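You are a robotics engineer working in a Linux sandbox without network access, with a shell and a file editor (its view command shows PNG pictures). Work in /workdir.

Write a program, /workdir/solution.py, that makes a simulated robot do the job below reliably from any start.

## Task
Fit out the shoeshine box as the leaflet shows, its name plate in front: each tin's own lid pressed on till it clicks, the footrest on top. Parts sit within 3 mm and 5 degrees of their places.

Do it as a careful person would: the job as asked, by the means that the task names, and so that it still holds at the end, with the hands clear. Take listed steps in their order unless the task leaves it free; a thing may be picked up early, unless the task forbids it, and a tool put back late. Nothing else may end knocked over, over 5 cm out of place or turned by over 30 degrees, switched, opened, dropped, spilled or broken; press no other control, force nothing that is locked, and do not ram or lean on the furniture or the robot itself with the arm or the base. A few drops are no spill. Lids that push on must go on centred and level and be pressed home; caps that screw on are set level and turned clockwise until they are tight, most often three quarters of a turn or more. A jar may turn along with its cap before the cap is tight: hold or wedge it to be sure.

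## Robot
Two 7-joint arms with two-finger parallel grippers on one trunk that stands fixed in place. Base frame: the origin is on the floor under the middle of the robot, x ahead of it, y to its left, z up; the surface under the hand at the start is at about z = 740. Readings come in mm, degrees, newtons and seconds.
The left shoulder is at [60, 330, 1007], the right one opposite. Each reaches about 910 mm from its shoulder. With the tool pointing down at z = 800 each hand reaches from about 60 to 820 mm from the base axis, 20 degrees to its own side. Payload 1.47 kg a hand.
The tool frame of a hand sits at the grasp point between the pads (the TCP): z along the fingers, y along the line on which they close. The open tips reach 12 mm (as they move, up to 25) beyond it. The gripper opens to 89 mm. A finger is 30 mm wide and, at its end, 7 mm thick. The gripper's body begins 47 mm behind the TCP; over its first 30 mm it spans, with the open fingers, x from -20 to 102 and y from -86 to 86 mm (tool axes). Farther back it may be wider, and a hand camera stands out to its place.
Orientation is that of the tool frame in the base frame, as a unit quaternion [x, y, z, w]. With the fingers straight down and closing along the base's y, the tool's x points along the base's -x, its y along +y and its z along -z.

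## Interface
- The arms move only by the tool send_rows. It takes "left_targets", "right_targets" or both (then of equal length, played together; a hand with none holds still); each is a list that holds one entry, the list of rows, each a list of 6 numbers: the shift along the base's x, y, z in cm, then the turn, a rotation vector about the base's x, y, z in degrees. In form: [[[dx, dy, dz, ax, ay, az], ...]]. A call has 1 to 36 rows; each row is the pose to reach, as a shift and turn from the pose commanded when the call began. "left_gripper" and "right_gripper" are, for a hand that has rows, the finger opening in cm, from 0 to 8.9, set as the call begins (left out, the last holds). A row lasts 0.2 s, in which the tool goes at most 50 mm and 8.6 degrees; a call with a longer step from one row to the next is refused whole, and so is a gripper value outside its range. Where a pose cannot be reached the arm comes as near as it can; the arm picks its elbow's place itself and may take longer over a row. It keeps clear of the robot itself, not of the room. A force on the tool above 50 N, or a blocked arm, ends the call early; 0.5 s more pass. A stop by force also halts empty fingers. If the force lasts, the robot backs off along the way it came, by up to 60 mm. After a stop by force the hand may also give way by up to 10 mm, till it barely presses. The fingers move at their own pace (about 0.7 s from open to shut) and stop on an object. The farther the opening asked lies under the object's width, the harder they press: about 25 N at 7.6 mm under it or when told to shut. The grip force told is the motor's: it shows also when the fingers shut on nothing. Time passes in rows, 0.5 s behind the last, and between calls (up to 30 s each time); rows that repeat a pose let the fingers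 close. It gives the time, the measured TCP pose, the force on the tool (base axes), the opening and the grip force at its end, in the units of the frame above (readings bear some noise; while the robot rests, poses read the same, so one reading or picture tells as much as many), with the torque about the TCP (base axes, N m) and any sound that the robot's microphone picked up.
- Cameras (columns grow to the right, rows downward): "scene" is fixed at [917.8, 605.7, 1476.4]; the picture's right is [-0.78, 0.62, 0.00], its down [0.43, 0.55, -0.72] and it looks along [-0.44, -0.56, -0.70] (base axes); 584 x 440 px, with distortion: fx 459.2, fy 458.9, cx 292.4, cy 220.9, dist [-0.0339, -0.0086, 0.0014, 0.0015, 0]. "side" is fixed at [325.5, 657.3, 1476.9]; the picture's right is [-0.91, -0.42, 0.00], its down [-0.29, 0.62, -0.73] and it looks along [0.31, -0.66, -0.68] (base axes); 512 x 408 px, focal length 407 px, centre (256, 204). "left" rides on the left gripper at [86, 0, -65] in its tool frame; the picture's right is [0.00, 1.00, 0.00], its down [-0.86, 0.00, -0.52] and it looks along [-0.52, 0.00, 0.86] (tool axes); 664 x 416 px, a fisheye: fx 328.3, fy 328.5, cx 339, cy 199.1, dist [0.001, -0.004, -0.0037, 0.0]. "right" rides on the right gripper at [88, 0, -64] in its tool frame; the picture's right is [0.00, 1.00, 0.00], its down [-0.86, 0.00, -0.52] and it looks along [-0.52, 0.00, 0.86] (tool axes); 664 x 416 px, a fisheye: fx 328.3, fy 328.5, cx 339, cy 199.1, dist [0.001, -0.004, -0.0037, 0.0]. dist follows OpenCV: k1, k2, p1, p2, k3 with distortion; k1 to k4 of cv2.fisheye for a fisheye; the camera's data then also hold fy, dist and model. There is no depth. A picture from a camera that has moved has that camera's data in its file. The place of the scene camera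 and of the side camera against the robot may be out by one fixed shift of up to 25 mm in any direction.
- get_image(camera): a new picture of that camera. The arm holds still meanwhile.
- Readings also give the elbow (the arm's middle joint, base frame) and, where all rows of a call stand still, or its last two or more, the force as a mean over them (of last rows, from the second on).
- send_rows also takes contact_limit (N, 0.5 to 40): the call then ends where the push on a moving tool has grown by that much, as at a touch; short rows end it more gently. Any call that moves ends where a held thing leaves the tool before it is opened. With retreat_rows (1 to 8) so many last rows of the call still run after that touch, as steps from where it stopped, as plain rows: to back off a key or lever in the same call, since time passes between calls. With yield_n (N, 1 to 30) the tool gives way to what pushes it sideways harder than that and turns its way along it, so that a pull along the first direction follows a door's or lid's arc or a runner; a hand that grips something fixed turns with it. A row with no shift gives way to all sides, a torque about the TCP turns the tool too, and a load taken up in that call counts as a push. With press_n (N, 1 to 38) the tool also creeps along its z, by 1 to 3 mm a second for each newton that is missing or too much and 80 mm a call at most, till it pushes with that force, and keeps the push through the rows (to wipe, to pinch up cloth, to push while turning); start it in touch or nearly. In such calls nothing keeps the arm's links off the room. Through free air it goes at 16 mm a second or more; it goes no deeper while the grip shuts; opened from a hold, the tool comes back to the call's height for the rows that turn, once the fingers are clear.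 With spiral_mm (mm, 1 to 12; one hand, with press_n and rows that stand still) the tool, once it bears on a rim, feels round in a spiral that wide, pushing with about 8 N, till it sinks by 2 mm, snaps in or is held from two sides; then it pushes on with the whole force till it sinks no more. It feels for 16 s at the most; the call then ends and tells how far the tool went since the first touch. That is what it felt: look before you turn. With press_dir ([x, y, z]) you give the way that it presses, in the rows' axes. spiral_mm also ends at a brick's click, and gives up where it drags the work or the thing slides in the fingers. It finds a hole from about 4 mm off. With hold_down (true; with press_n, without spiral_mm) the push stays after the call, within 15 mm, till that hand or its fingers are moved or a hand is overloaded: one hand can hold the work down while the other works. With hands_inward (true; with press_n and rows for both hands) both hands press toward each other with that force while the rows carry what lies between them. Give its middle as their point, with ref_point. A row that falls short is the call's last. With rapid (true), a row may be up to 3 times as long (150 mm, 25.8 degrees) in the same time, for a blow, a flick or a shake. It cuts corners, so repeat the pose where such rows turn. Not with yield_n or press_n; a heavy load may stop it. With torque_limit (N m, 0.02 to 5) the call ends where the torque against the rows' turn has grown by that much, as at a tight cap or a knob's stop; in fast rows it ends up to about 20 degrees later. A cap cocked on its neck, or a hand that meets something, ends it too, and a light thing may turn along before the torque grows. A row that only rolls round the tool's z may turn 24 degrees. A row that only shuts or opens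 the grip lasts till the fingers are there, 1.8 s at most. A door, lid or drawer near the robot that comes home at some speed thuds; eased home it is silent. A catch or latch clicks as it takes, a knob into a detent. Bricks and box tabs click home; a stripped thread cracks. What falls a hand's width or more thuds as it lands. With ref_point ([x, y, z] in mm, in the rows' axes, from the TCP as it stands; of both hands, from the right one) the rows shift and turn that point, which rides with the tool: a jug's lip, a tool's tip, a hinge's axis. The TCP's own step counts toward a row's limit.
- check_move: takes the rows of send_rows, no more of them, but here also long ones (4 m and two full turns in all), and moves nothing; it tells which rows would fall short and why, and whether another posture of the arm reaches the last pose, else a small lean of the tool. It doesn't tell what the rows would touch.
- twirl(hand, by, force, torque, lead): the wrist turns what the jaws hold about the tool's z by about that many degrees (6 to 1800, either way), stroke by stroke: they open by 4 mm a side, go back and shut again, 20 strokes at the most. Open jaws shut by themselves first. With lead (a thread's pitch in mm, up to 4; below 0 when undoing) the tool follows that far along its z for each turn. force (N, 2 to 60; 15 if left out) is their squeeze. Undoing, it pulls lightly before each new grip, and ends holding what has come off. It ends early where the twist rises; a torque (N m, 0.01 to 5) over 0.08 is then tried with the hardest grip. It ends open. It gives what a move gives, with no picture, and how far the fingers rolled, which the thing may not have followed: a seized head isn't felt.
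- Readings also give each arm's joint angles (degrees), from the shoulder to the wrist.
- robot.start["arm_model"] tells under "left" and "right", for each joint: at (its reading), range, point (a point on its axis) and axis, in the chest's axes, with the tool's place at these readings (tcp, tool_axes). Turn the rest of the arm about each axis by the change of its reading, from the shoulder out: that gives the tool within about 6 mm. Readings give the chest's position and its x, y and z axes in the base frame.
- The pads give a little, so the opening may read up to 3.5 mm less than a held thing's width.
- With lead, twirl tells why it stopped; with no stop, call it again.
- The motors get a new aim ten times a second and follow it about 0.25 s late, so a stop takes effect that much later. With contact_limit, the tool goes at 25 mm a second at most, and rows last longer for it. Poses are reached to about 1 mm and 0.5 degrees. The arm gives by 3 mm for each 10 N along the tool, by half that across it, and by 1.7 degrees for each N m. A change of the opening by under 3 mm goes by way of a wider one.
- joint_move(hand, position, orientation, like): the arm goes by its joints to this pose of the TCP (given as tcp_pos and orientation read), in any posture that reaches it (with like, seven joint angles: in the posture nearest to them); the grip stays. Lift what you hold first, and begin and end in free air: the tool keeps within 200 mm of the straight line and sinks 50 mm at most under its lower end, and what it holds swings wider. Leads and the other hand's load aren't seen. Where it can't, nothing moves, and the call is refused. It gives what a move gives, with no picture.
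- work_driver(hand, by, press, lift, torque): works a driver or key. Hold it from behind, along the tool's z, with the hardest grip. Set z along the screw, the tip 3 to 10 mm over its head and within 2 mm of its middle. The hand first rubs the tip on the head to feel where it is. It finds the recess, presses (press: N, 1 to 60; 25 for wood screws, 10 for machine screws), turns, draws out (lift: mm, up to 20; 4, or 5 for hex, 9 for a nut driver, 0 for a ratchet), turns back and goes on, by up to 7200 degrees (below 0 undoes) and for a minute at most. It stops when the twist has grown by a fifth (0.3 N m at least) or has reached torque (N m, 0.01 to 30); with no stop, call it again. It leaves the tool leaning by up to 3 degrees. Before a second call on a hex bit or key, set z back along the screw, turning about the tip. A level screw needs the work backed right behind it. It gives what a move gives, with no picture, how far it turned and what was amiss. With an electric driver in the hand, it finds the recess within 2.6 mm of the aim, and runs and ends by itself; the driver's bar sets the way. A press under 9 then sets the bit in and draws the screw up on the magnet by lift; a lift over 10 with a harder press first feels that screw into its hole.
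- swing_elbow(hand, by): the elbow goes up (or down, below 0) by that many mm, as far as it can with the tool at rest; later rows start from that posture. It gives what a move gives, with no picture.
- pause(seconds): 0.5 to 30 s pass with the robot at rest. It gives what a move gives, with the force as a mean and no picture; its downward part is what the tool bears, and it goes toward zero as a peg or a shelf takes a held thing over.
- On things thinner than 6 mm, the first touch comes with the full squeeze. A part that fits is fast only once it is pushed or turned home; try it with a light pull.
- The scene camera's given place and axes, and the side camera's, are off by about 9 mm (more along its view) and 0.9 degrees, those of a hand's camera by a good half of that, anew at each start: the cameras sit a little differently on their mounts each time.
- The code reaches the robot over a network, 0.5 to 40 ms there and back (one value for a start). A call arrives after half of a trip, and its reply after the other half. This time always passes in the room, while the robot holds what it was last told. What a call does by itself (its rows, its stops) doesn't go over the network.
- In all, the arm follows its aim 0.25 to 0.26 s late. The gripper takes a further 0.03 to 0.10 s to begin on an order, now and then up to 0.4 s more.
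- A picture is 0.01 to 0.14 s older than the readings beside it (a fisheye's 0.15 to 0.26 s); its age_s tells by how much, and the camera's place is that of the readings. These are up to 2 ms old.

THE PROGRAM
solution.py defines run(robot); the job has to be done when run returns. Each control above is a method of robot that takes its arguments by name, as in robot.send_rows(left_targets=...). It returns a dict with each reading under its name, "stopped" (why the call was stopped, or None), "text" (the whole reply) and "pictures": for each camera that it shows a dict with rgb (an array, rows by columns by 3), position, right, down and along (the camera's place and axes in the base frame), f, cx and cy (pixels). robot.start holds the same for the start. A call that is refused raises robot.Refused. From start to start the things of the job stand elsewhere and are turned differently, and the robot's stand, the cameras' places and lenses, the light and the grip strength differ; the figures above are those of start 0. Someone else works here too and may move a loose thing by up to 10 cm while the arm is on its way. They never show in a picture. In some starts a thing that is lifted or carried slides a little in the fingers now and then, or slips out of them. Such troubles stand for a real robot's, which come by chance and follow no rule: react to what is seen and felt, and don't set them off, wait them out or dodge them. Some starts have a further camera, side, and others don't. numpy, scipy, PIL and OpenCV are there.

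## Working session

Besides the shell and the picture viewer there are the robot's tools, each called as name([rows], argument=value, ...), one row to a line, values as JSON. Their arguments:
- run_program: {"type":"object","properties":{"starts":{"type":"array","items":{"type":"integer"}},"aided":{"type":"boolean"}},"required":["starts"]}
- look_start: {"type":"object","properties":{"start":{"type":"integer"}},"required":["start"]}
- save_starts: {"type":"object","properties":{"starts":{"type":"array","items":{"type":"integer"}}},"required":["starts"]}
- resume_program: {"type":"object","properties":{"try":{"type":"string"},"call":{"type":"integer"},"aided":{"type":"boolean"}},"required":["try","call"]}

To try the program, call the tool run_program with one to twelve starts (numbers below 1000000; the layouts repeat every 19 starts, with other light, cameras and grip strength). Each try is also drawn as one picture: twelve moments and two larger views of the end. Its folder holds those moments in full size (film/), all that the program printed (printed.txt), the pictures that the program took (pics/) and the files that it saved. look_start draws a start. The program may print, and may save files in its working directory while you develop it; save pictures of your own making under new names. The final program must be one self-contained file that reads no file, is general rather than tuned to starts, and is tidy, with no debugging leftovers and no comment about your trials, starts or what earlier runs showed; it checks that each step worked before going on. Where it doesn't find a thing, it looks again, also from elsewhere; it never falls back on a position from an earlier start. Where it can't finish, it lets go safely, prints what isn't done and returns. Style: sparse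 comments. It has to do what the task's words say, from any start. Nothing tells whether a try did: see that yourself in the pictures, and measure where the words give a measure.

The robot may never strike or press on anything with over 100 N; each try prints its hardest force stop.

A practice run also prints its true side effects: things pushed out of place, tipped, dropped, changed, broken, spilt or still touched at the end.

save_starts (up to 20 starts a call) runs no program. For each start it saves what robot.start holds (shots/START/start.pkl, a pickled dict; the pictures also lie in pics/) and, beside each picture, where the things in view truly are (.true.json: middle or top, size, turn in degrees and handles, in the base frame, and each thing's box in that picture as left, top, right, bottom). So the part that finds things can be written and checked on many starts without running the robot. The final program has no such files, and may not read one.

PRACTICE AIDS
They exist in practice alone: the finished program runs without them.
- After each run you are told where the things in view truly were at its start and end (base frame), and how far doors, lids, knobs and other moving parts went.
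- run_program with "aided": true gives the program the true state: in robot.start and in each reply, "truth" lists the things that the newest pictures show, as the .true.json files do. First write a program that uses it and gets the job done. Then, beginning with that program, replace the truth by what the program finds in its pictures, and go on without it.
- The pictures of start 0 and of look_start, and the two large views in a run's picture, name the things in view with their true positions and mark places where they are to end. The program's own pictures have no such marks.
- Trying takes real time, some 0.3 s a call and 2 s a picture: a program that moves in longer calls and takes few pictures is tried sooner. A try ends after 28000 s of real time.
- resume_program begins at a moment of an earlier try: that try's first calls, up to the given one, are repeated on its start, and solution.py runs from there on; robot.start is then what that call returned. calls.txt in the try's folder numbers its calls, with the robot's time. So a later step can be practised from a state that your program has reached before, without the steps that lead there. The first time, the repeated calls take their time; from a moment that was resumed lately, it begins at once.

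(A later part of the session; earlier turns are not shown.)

View /workdir/v/a.png

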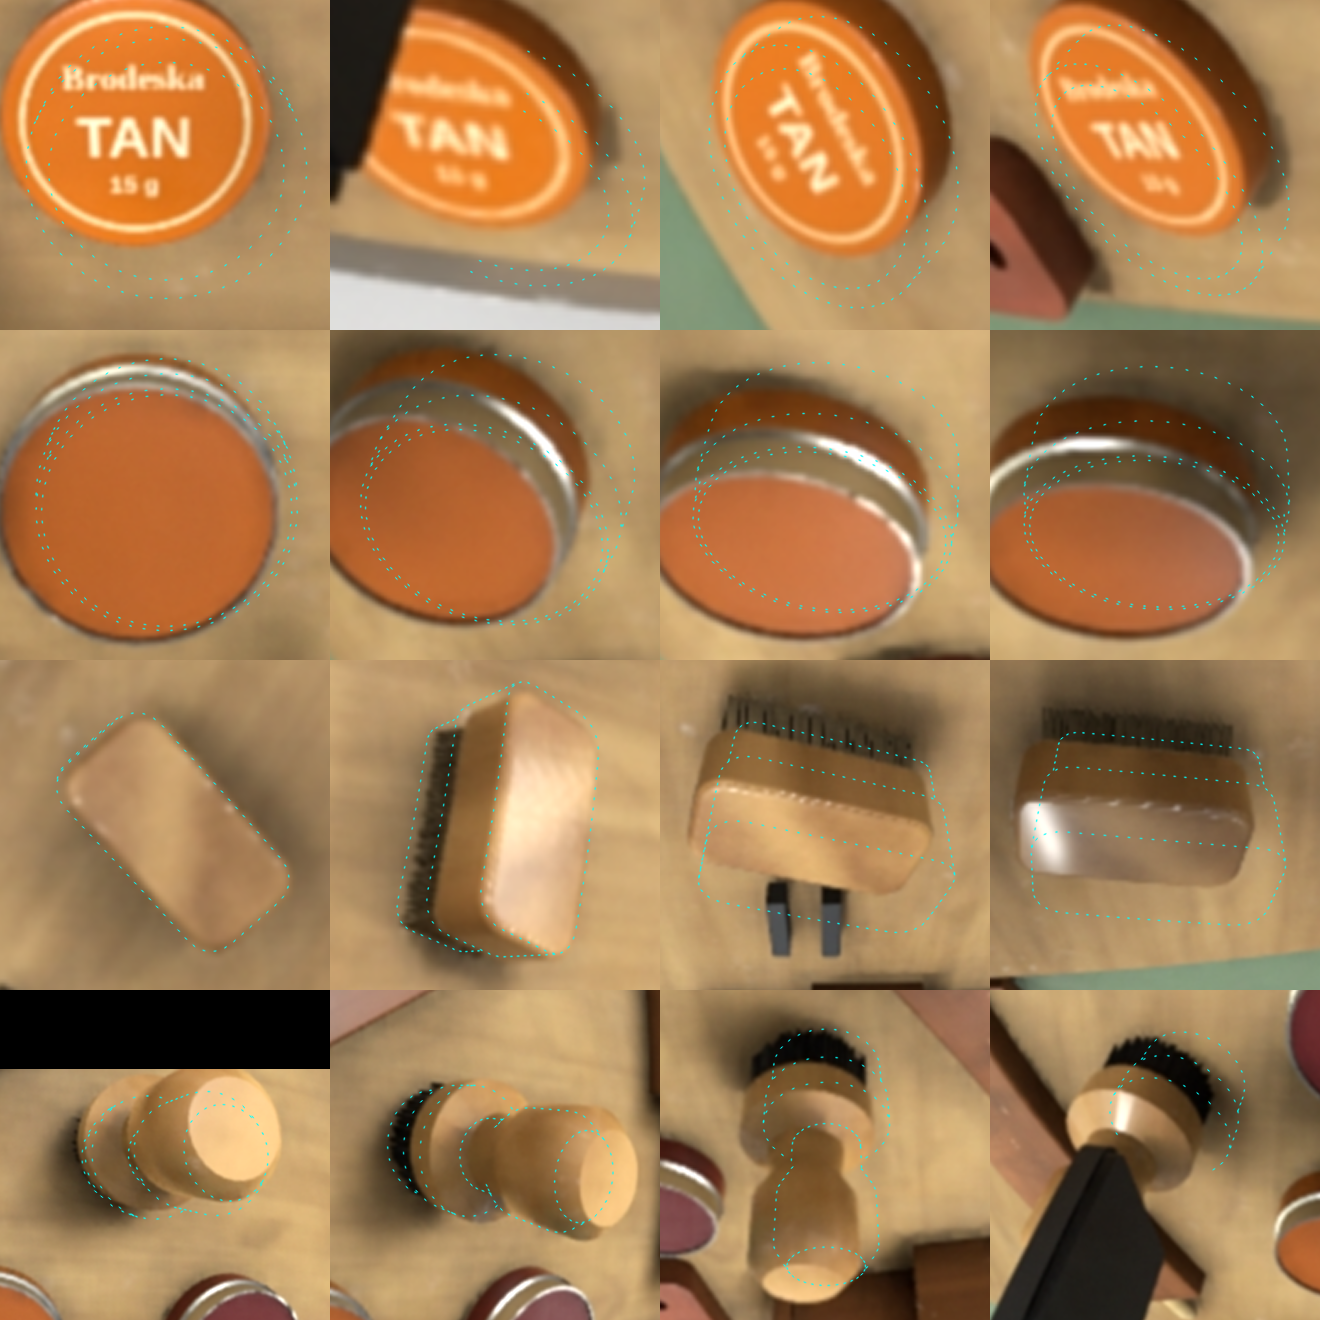

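```bash
cd /workdir && ls -la . src exp runs
```

```text
.:
total 9080
drwxr-xr-x  9 agent agent    4096 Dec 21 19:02 .
drwxr-xr-x 22 root  root     4096 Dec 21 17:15 ..
-rw-r--r--  1 agent agent    6365 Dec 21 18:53 calib.pkl
-rw-r--r--  1 agent agent    3168 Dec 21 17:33 calib0.py
-rw-r--r--  1 agent agent    1606 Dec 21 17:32 cam.py
-rw-r--r--  1 agent agent 9081961 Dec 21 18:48 colours.pkl
-rw-r--r--  1 agent agent    2313 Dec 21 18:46 dev.py
drwxr-xr-x  2 agent agent    4096 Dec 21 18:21 exp
-rw-r--r--  1 agent agent     224 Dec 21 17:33 fix003.npy
-rw-r--r--  1 agent agent    2917 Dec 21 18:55 found19.pkl
-rw-r--r--  1 agent agent    2917 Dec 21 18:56 found20.pkl
-rw-r--r--  1 agent agent    2917 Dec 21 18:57 found21.pkl
-rw-r--r--  1 agent agent    2917 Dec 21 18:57 found22.pkl
-rw-r--r--  1 agent agent    2917 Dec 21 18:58 found23.pkl
-rw-r--r--  1 agent agent    2917 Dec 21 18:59 found24.pkl
-rw-r--r--  1 agent agent    2917 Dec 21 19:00 found25.pkl
-rw-r--r--  1 agent agent    2917 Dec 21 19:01 found26.pkl
-rw-r--r--  1 agent agent    2917 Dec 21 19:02 found27.pkl
-rw-r--r--  1 agent agent    2917 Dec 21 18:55 found28.pkl
-rw-r--r--  1 agent agent    2917 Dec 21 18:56 found29.pkl
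-rw-r--r--  1 agent agent    2917 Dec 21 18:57 found30.pkl
-rw-r--r--  1 agent agent    2917 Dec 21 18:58 found31.pkl
-rw-r--r--  1 agent agent    2917 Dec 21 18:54 found32.pkl
-rw-r--r--  1 agent agent    2917 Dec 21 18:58 found33.pkl
-rw-r--r--  1 agent agent    2917 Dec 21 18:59 found34.pkl
-rw-r--r--  1 agent agent    2917 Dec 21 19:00 found35.pkl
-rw-r--r--  1 agent agent    2917 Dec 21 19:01 found36.pkl
-rw-r--r--  1 agent agent    2917 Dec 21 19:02 found37.pkl
-rw-r--r--  1 agent agent    1464 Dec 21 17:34 meas.py
-rw-r--r--  1 agent agent     811 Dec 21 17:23 mont.py
-rw-r--r--  1 agent agent    7532 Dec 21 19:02 o1.txt
-rw-r--r--  1 agent agent    7132 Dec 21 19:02 o2.txt
drwxr-xr-x  2 agent agent    4096 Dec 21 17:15 pics
-rwxr-xr-x  1 agent agent     267 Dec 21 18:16 pp.sh
drwxr-xr-x 34 agent agent    4096 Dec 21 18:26 runs
drwxr-xr-x 21 agent agent    4096 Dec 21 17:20 shots
-rw-r--r--  1 agent agent    7996 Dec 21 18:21 solution.py
drwxr-xr-x  2 agent agent    4096 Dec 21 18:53 src
drwxr-xr-x  3 agent agent    4096 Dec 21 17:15 start0
-rw-r--r--  1 agent agent     512 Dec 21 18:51 t1.py
-rw-r--r--  1 agent agent     871 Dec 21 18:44 t2.py
-rw-r--r--  1 agent agent     924 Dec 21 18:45 t3.py
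-rw-r--r--  1 agent agent    1889 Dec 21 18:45 t4.py
-rw-r--r--  1 agent agent     655 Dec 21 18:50 t5.py
-rw-r--r--  1 agent agent    2043 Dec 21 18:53 t6.py
-rw-r--r--  1 agent agent     786 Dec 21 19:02 t7.py
-rw-r--r--  1 agent agent     786 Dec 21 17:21 tools_truth.py
drwxr-xr-x  2 agent agent    4096 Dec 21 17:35 v

exp:
total 48
drwxr-xr-x 2 agent agent 4096 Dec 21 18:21 .
drwxr-xr-x 9 agent agent 4096 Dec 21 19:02 ..
-rw-r--r-- 1 agent agent 3256 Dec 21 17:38 base.py
-rw-r--r-- 1 agent agent 4058 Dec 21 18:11 base2.py
-rw-r--r-- 1 agent agent 2579 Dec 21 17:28 e2.py
-rw-r--r-- 1 agent agent 1699 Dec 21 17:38 e3.py
-rw-r--r-- 1 agent agent  876 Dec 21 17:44 e4.py
-rw-r--r-- 1 agent agent 1465 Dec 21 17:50 e5.py
-rw-r--r-- 1 agent agent 1043 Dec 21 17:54 e6.py
-rw-r--r-- 1 agent agent 2660 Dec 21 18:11 e7.py
-rw-r--r-- 1 agent agent 2428 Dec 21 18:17 e8.py
-rw-r--r-- 1 agent agent 3938 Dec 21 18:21 e9.py

runs:
total 136
drwxr-xr-x 34 agent agent 4096 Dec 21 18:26 .
drwxr-xr-x  9 agent agent 4096 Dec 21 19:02 ..
drwxr-xr-x  4 agent agent 4096 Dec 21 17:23 002_start0
drwxr-xr-x  4 agent agent 4096 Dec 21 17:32 003_start0
drwxr-xr-x  4 agent agent 4096 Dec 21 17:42 004_start9
drwxr-xr-x  4 agent agent 4096 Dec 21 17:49 005_start9
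drwxr-xr-x  4 agent agent 4096 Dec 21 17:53 006_start0
drwxr-xr-x  4 agent agent 4096 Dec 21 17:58 007_start19
drwxr-xr-x  4 agent agent 4096 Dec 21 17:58 007_start20
drwxr-xr-x  4 agent agent 4096 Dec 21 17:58 007_start21
drwxr-xr-x  4 agent agent 4096 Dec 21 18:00 007_start22
drwxr-xr-x  4 agent agent 4096 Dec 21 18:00 007_start23
drwxr-xr-x  4 agent agent 4096 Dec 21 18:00 007_start24
drwxr-xr-x  4 agent agent 4096 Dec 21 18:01 007_start25
drwxr-xr-x  4 agent agent 4096 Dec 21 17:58 007_start26
drwxr-xr-x  4 agent agent 4096 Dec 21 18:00 007_start27
drwxr-xr-x  4 agent agent 4096 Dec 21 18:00 007_start28
drwxr-xr-x  4 agent agent 4096 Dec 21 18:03 008_start29
drwxr-xr-x  4 agent agent 4096 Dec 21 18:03 008_start30
drwxr-xr-x  4 agent agent 4096 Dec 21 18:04 008_start31
drwxr-xr-x  4 agent agent 4096 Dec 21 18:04 008_start32
drwxr-xr-x  4 agent agent 4096 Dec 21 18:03 008_start33
drwxr-xr-x  4 agent agent 4096 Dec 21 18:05 008_start34
drwxr-xr-x  4 agent agent 4096 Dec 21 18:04 008_start35
drwxr-xr-x  4 agent agent 4096 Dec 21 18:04 008_start36
drwxr-xr-x  4 agent agent 4096 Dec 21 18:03 008_start37
drwxr-xr-x  4 agent agent 4096 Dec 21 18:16 009_start0
drwxr-xr-x  4 agent agent 4096 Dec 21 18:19 010_start0
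drwxr-xr-x  4 agent agent 4096 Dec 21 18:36 011_start38
drwxr-xr-x  4 agent agent 4096 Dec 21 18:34 011_start39
drwxr-xr-x  4 agent agent 4096 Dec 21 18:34 011_start40
drwxr-xr-x  4 agent agent 4096 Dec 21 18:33 011_start41
drwxr-xr-x  4 agent agent 4096 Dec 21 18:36 011_start42
drwxr-xr-x  4 agent agent 4096 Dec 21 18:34 011_start43

src:
total 48
drwxr-xr-x 2 agent agent  4096 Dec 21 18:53 .
drwxr-xr-x 9 agent agent  4096 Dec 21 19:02 ..
-rw-r--r-- 1 agent agent  9393 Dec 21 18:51 a_geo.py
-rw-r--r-- 1 agent agent  4240 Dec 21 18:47 b_models.py
-rw-r--r-- 1 agent agent 20225 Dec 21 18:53 c_view.py
```

```bash
cd /workdir && cat src/a_geo.py src/b_models.py
```

```text
"""Fits out the shoeshine box as its leaflet shows.

Lengths are in mm, angles in degrees; a pose is a 4x4 matrix in the base frame.
"""
import itertools

import cv2
import numpy as np
from scipy.spatial.transform import Rotation

X, Y, Z = np.eye(3)
TABLE_Z, BOARD_Z = 740.0, 749.0


class Trouble(Exception):
    pass


# ---------------------------------------------------------------- poses

def rot(*vector):
    return Rotation.from_rotvec(np.ravel(vector), degrees=True).as_matrix()


def turn_of(R):
    return Rotation.from_matrix(R[..., :3, :3]).as_rotvec(degrees=True)


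def pose(p=(0, 0, 0), R=np.eye(3)):
    p, R = np.asarray(p, float), np.asarray(R, float)
    T = np.zeros(np.broadcast_shapes(p.shape[:-1], R.shape[:-2]) + (4, 4))
    T[..., :3, :3], T[..., :3, 3], T[..., 3, 3] = R, p, 1
    return T


def spin(*vector):
    return pose(R=rot(*vector))


def inv(T):
    return np.linalg.inv(T)


def apply(T, points):
    points = np.asarray(points, float)
    return points @ T[:3, :3].T + T[:3, 3]


def nudged(T, step, about):
    """T shifted by step[:3] and turned by step[3:] about a point."""
    R = rot(step[3:])
    return pose(about + step[:3] - R @ about, R) @ T


def unit(v):
    return v / np.maximum(np.linalg.norm(v, axis=-1, keepdims=True), 1e-9)


def angle(a, b):
    return np.degrees(np.arccos(np.clip(np.sum(unit(a) * unit(b), -1), -1, 1)))


def heading(v):
    return np.degrees(np.arctan2(v[..., 1], v[..., 0]))


def wrap(a, middle=0):
    return middle + (a - middle + 180) % 360 - 180


# ---------------------------------------------------------------- shapes

# Each material's colour in shade, in plain light and in glare, and how far its hue strays.
COLOURS = {
    'mat': ((60, 68, 51), (101, 117, 87), (134, 154, 111), 0.024),
    'board': ((85, 67, 43), (150, 120, 78), (183, 147, 94), 0.020),
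    'wood': ((46, 23, 8), (116, 74, 48), (155, 116, 92), 0.055),
    'cream': ((64, 49, 29), (135, 111, 72), (240, 218, 163), 0.030),
    'beech': ((86, 59, 29), (157, 118, 73), (208, 176, 134), 0.033),
    'black': ((22, 19, 16), (48, 45, 41), (150, 146, 131), 0.045),
    'tan': ((110, 52, 18), (153, 80, 33), (185, 135, 105), 0.040),
    'oxblood': ((50, 16, 16), (82, 33, 32), (125, 95, 88), 0.045),
    'steel': ((60, 50, 38), (110, 94, 72), (200, 192, 170), 0.080),
    'white': ((100, 90, 74), (170, 162, 142), (270, 263, 236), 0.028),
    'blue': ((22, 42, 72), (46, 85, 130), (130, 150, 170), 0.065),
    'tan lid': ((95, 45, 10), (185, 105, 42), (245, 215, 185), 0.055),
    'oxblood lid': ((70, 18, 16), (145, 48, 42), (240, 205, 190), 0.075),
}
MATERIALS = ('unknown', *COLOURS)


def loft(rings, materials):
    """A body through rings of corners, bottom first; a material for each end and band."""
    if isinstance(materials, str):
        materials = [materials] * (len(rings) + 1)
    return np.array(rings, float), [MATERIALS.index(m) for m in materials]


def block(x, y, z, material, corner=0):
    x, y = sorted(x), sorted(y)
    outline = []
    for k, (i, j) in enumerate(((1, 1), (0, 1), (0, 0), (1, 0))):
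        for a in np.radians(90 * k + np.linspace(0, 90, 5 if corner else 1)):
            outline.append((x[i] + corner * (np.cos(a) + 1 - 2 * i),
                            y[j] + corner * (np.sin(a) + 1 - 2 * j)))
    return loft([[(*p, h) for p in outline] for h in z], material)


def lathe(profile, materials, y=0, sides=28):
    a = np.arange(sides) * 2 * np.pi / sides
    return loft([np.c_[r * np.cos(a), y + r * np.sin(a), np.full(sides, z)] for r, z in profile], materials)


def moved(T, body):
    return apply(T, body[0]), body[1]


def both(half):
    return -half, half


class Shape:
    """Convex solids for ray casting, with points sampled along edges and over faces."""

    def __init__(self, bodies, spacing=3.0, marks=()):
        self.solids, edges, faces = [], [], []
        for rings, materials in bodies:
            self._add(rings, materials, spacing, edges, faces)
        self.corners = np.concatenate([rings.reshape(-1, 3) for rings, _ in bodies])
        self.centre = (self.corners.min(0) + self.corners.max(0)) / 2
        self.radius = np.linalg.norm(self.corners - self.centre, axis=1).max()
        if not spacing:
            return
        edges, faces = np.array(edges), np.array(faces)
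        point, _, n1, n2 = edges[:, :12].reshape(-1, 4, 3).transpose(1, 0, 2)
        seam = np.zeros(len(edges), bool)
        for n, m in ((n1, n2), (n2, n1)):
            probe = point + 0.3 * unit(n - m * np.sum(n * m, 1)[:, None]) - 0.1 * m
            seam |= (self.material_at(probe) == edges[:, 13]) & (np.sum(n * m, 1) < 0.5)
        edges = edges[~seam]
        for y, r, z in marks:
            a = np.arange(0, 2 * np.pi, min(spacing / r, 0.4))
            edges = np.r_[edges, [[r * np.cos(t), y + r * np.sin(t), z, -np.sin(t), np.cos(t), 0,
                                   *Z, *Z, 1, 0] for t in a]]
        self.edges = edges
        self.faces = faces[self.material_at(faces[:, :3] + 0.3 * faces[:, 3:6]) < 0]

    def _add(self, rings, materials, spacing, edges, faces):
        ahead = np.roll(rings, -1, 1)
        up = unit(np.cross(rings[0, 1] - rings[0, 0], rings[0, 2] - rings[0, 1]))
        sides = unit(np.cross(ahead[1:] - rings[:-1], rings[1:] - ahead[:-1]))
        normals = np.concatenate([[sides[0] * 0 - up], sides, [sides[0] * 0 + up]])
        for b, side in enumerate(sides):
            low, high = rings[b], rings[b + 1]
            if (high[0] - low[0]) @ up > 0.01:
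                n, at = np.r_[side, [-up, up]], np.r_[low, [low[0], high[0]]]
                middle = (low + high).mean(0) / 2
                self.solids.append((n, np.sum(n * at, 1), middle,
                                    np.linalg.norm(np.r_[low, high] - middle, axis=1).max(),
                                    np.array([materials[b + 1]] * len(side) + [materials[b], materials[b + 2]])))
        if not spacing:
            return

        def spots(length, gap):
            n = max(1, round(length / gap))
            return (np.arange(n) + 0.5) / n

        def edge(a, b, n1, n2, m1, m2):
            length = np.linalg.norm(b - a)
            sharp = m1 != m2 or n1 @ n2 < 0.75
            edges.extend([*(a + t * (b - a)), *unit(b - a), *n1, *n2, sharp, m1]
                         for t in spots(length, spacing) if length > 1.2)

        def face(a, b, c, d, normal, material):
            area = np.linalg.norm(np.cross(d - a, c - b)) / 2
            s = spots(max(np.linalg.norm(b - a), np.linalg.norm(d - c)), spacing * 1.5)
            t = spots(np.linalg.norm(c + d - a - b) / 2, spacing * 1.5)
            for i, j in itertools.product(s, t):
                width = (1 - j) * np.linalg.norm(b - a) + j * np.linalg.norm(d - c)
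                share = 2 * width / (np.linalg.norm(b - a) + np.linalg.norm(d - c)) / len(s) / len(t)
                faces.append([*((1 - j) * (a + i * (b - a)) + j * (c + i * (d - c))), *normal,
                              area * share, material])

        for k in range(rings.shape[1]):
            for b in range(len(rings)):
                edge(rings[b, k], ahead[b, k], normals[b, k], normals[b + 1, k], *materials[b:b + 2])
            for b in range(1, len(rings)):
                edge(rings[b - 1, k], rings[b, k], normals[b, k - 1], normals[b, k], materials[b], materials[b])
                face(rings[b - 1, k], ahead[b - 1, k], rings[b, k], ahead[b, k], normals[b, k], materials[b])
            for b in (0, -1):
                middle = rings[b].mean(0)
                face(rings[b, k], ahead[b, k], middle, middle, normals[b, k], materials[b])

    def material_at(self, points, margin=0.0):
        found = np.full(len(points), -1)
        for normals, offsets, _, _, materials in self.solids:
            found[(points @ normals.T < offsets + margin).all(1)] = materials[0]
        return found


class Thing:
    def __init__(self, name, shape, T=None):
        self.name, self.shape, self.T = name, shape, T

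    @property
    def centre(self):
        return apply(self.T, self.shape.centre)


def cast(things, origin, rays, margin=0.0):
    """Distance along unit rays to the first solid that they meet, and its material."""
    origin = np.broadcast_to(origin, rays.shape)
    depth, material = np.full(len(rays), np.inf), np.zeros(len(rays), int)

    def passing(o, d, middle, radius):
        to = middle - o
        along = np.einsum('ij,ij->i', to, d)
        return np.flatnonzero((np.einsum('ij,ij->i', to, to) - along ** 2 < (radius + 2 * margin) ** 2)
                              & (along > -radius))

    for thing in things:
        near = passing(origin, rays, thing.centre, thing.shape.radius)
        o, d = apply(inv(thing.T), origin[near]), rays[near] @ thing.T[:3, :3]
        for normals, offsets, middle, radius, materials in thing.shape.solids if len(near) else ():
            i = passing(o, d, middle, radius)
            slope = normals @ d[i].T + 1e-12
            t = ((offsets + margin)[:, None] - normals @ o[i].T) / slope
            enters = np.where(slope < 0, t, -np.inf)
            first, last = enters.max(0), np.where(slope > 0, t, np.inf).min(0)
            hit = (first < last) & (first > 0) & (first < depth[near[i]])
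            depth[near[i[hit]]], material[near[i[hit]]] = first[hit], materials[enters[:, hit].argmax(0)]
    return depth, material


# ---------------------------------------------------------------- the things of the job

FLOOR, SOCKET_Y, POST_LENGTH = 8.0, 147.7, 135.0


def box_shape():
    bodies = [block(both(83), both(132), (0, FLOOR), 'wood')]
    for s in (-1, 1):
        bodies += [block((83 * s, 92 * s), both(141), (0, 50), 'wood'),
                   block(both(83), (132 * s, 141 * s), (0, 50), 'wood'),
                   block(both(29), (154.4 * s, 161 * s), (0, 50), 'wood')]
        for t in (-1, 1):
            bodies += [block((20.75 * t, 29 * t), (141 * s, 154.4 * s), (0, 50), 'wood'),
                       block((3.7 * t, 8.7 * t), (127 * s, 132 * s), (FLOOR, 44.5), 'wood')]
            bodies += [block((78 * s, 83 * s), (y + 3.7 * t, y + 8.7 * t), (FLOOR, 44.5), 'wood') for y in both(45)]
    return Shape(bodies, 4.0)


def divider_shape(half, notches, solid, notched):
    cuts = [-half] + [y + d for y in notches for d in both(3.5)] + [half]
    return Shape([block(both(3), both(half), solid, 'cream')]
                 + [block(both(3), cuts[i:i + 2], notched, 'cream') for i in range(0, len(cuts), 2)])


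def tin_shape(polish):
    return Shape([lathe([(24, 0), (24, 13), (23, 13), (23, 19.9), (22, 20)],
                        ['steel', 'black', 'steel', 'steel', 'steel', polish])])


def lid_shape(paint):
    return Shape([lathe([(25.7, 0), (25.7, 10)], paint)], marks=[(0, 21.4, 10)])


def bench_shape():
    bodies = [block((-450, 400), both(580), (-39, -9), 'mat'),
              block((-175, 365), both(450), (-9, 0), 'board'),
              moved(pose((169, 0, 0), rot(0, 30, 0)), block((0, 4), both(207), (0, 306), 'unknown')),
              block((167, 330), both(207), (0, 3), 'unknown')]
    for x, y, gap, half in ((135, 0, 3.7, 92), (115, 335, 3.7, 50), (115, -335, 3.7, 50),
                            (30, 225, 7, 17), (30, -225, 7, 17)):
        bodies += [block((x + s * gap, x + s * (gap + 8)), (y - half, y + half), (0, 12), 'black') for s in (-1, 1)]
    return Shape(bodies, 0)


BOX, BENCH = box_shape(), bench_shape()
SHAPES = {
    'long divider': divider_shape(131.5, both(45), (0, 20), (20, 40)),
    'short divider': divider_shape(82.5, [0], (20, 40), (0, 20)),
    'black tin': tin_shape('black'),
    'tan tin': tin_shape('tan'),
    'oxblood tin': tin_shape('oxblood'),
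    'black lid': lid_shape('black'),
    'tan lid': lid_shape('tan lid'),
    'oxblood lid': lid_shape('oxblood lid'),
    'brush': Shape([block(both(15), both(31), (0, 18), 'black', 6), block(both(17), both(33), (18, 42), 'beech', 8)]),
    'bottle': Shape([lathe([(17, 0), (17, 10), (17, 50), (17, 62), (11, 70), (13, 70), (13, 92)],
                           ['white', 'white', 'blue', 'white', 'white', 'blue', 'blue', 'blue'])]),
    'dauber': Shape([lathe([(16.5, 0), (16.5, 14), (18, 14), (18, 24), (9.5, 31), (9.5, 41), (13, 48), (13, 63),
                            (9.5, 69)], ['black'] * 2 + ['beech'] * 8)]),
    'post': Shape([block(both(20), both(6), (0, POST_LENGTH), 'wood'),
                   lathe([(4.35, POST_LENGTH), (4.35, 149), (2.5, 154)], 'cream', sides=12)]),
    'footrest': Shape([block(both(21), both(167), (0, 14), 'wood', 10)]
                      + [block(both(16), (y - 4.2, y + 4.2), (14, 16), 'black') for y in np.arange(-9.5, 10) * 12.17],
                      marks=[(y, 5.25, 14) for y in both(SOCKET_Y)]),
}


def tip_of(width):
    """How far the finger tips reach beyond the TCP."""
    return np.sqrt(55 ** 2 - (width / 2 - 9) ** 2) - 30


def gripper_bodies(width):
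    w, tip = width / 2, tip_of(width)
    bodies = [block(both(20), both(53), (-80, -47), 'unknown'),
              block(both(38), both(53), (-135, -80), 'unknown'),
              block((-55, -35), both(30), (-125, -85), 'unknown'),
              block((35, 107), both(15), (-125, -72), 'unknown')]
    for s in (-1, 1):
        bodies += [block(both(15), (s * w, s * (w + 7)), (tip - 10, tip), 'unknown'),
                   block(both(15), (s * w, s * (w + 13)), (tip - 45, tip - 10), 'unknown'),
                   block(both(15), (s * (w + 4), s * (w + 30)), (tip - 58, tip - 45), 'unknown'),
                   block(both(15), (s * (w + 4), s * (w + 47)), (tip - 85, tip - 58), 'unknown')]
    return bodies
```

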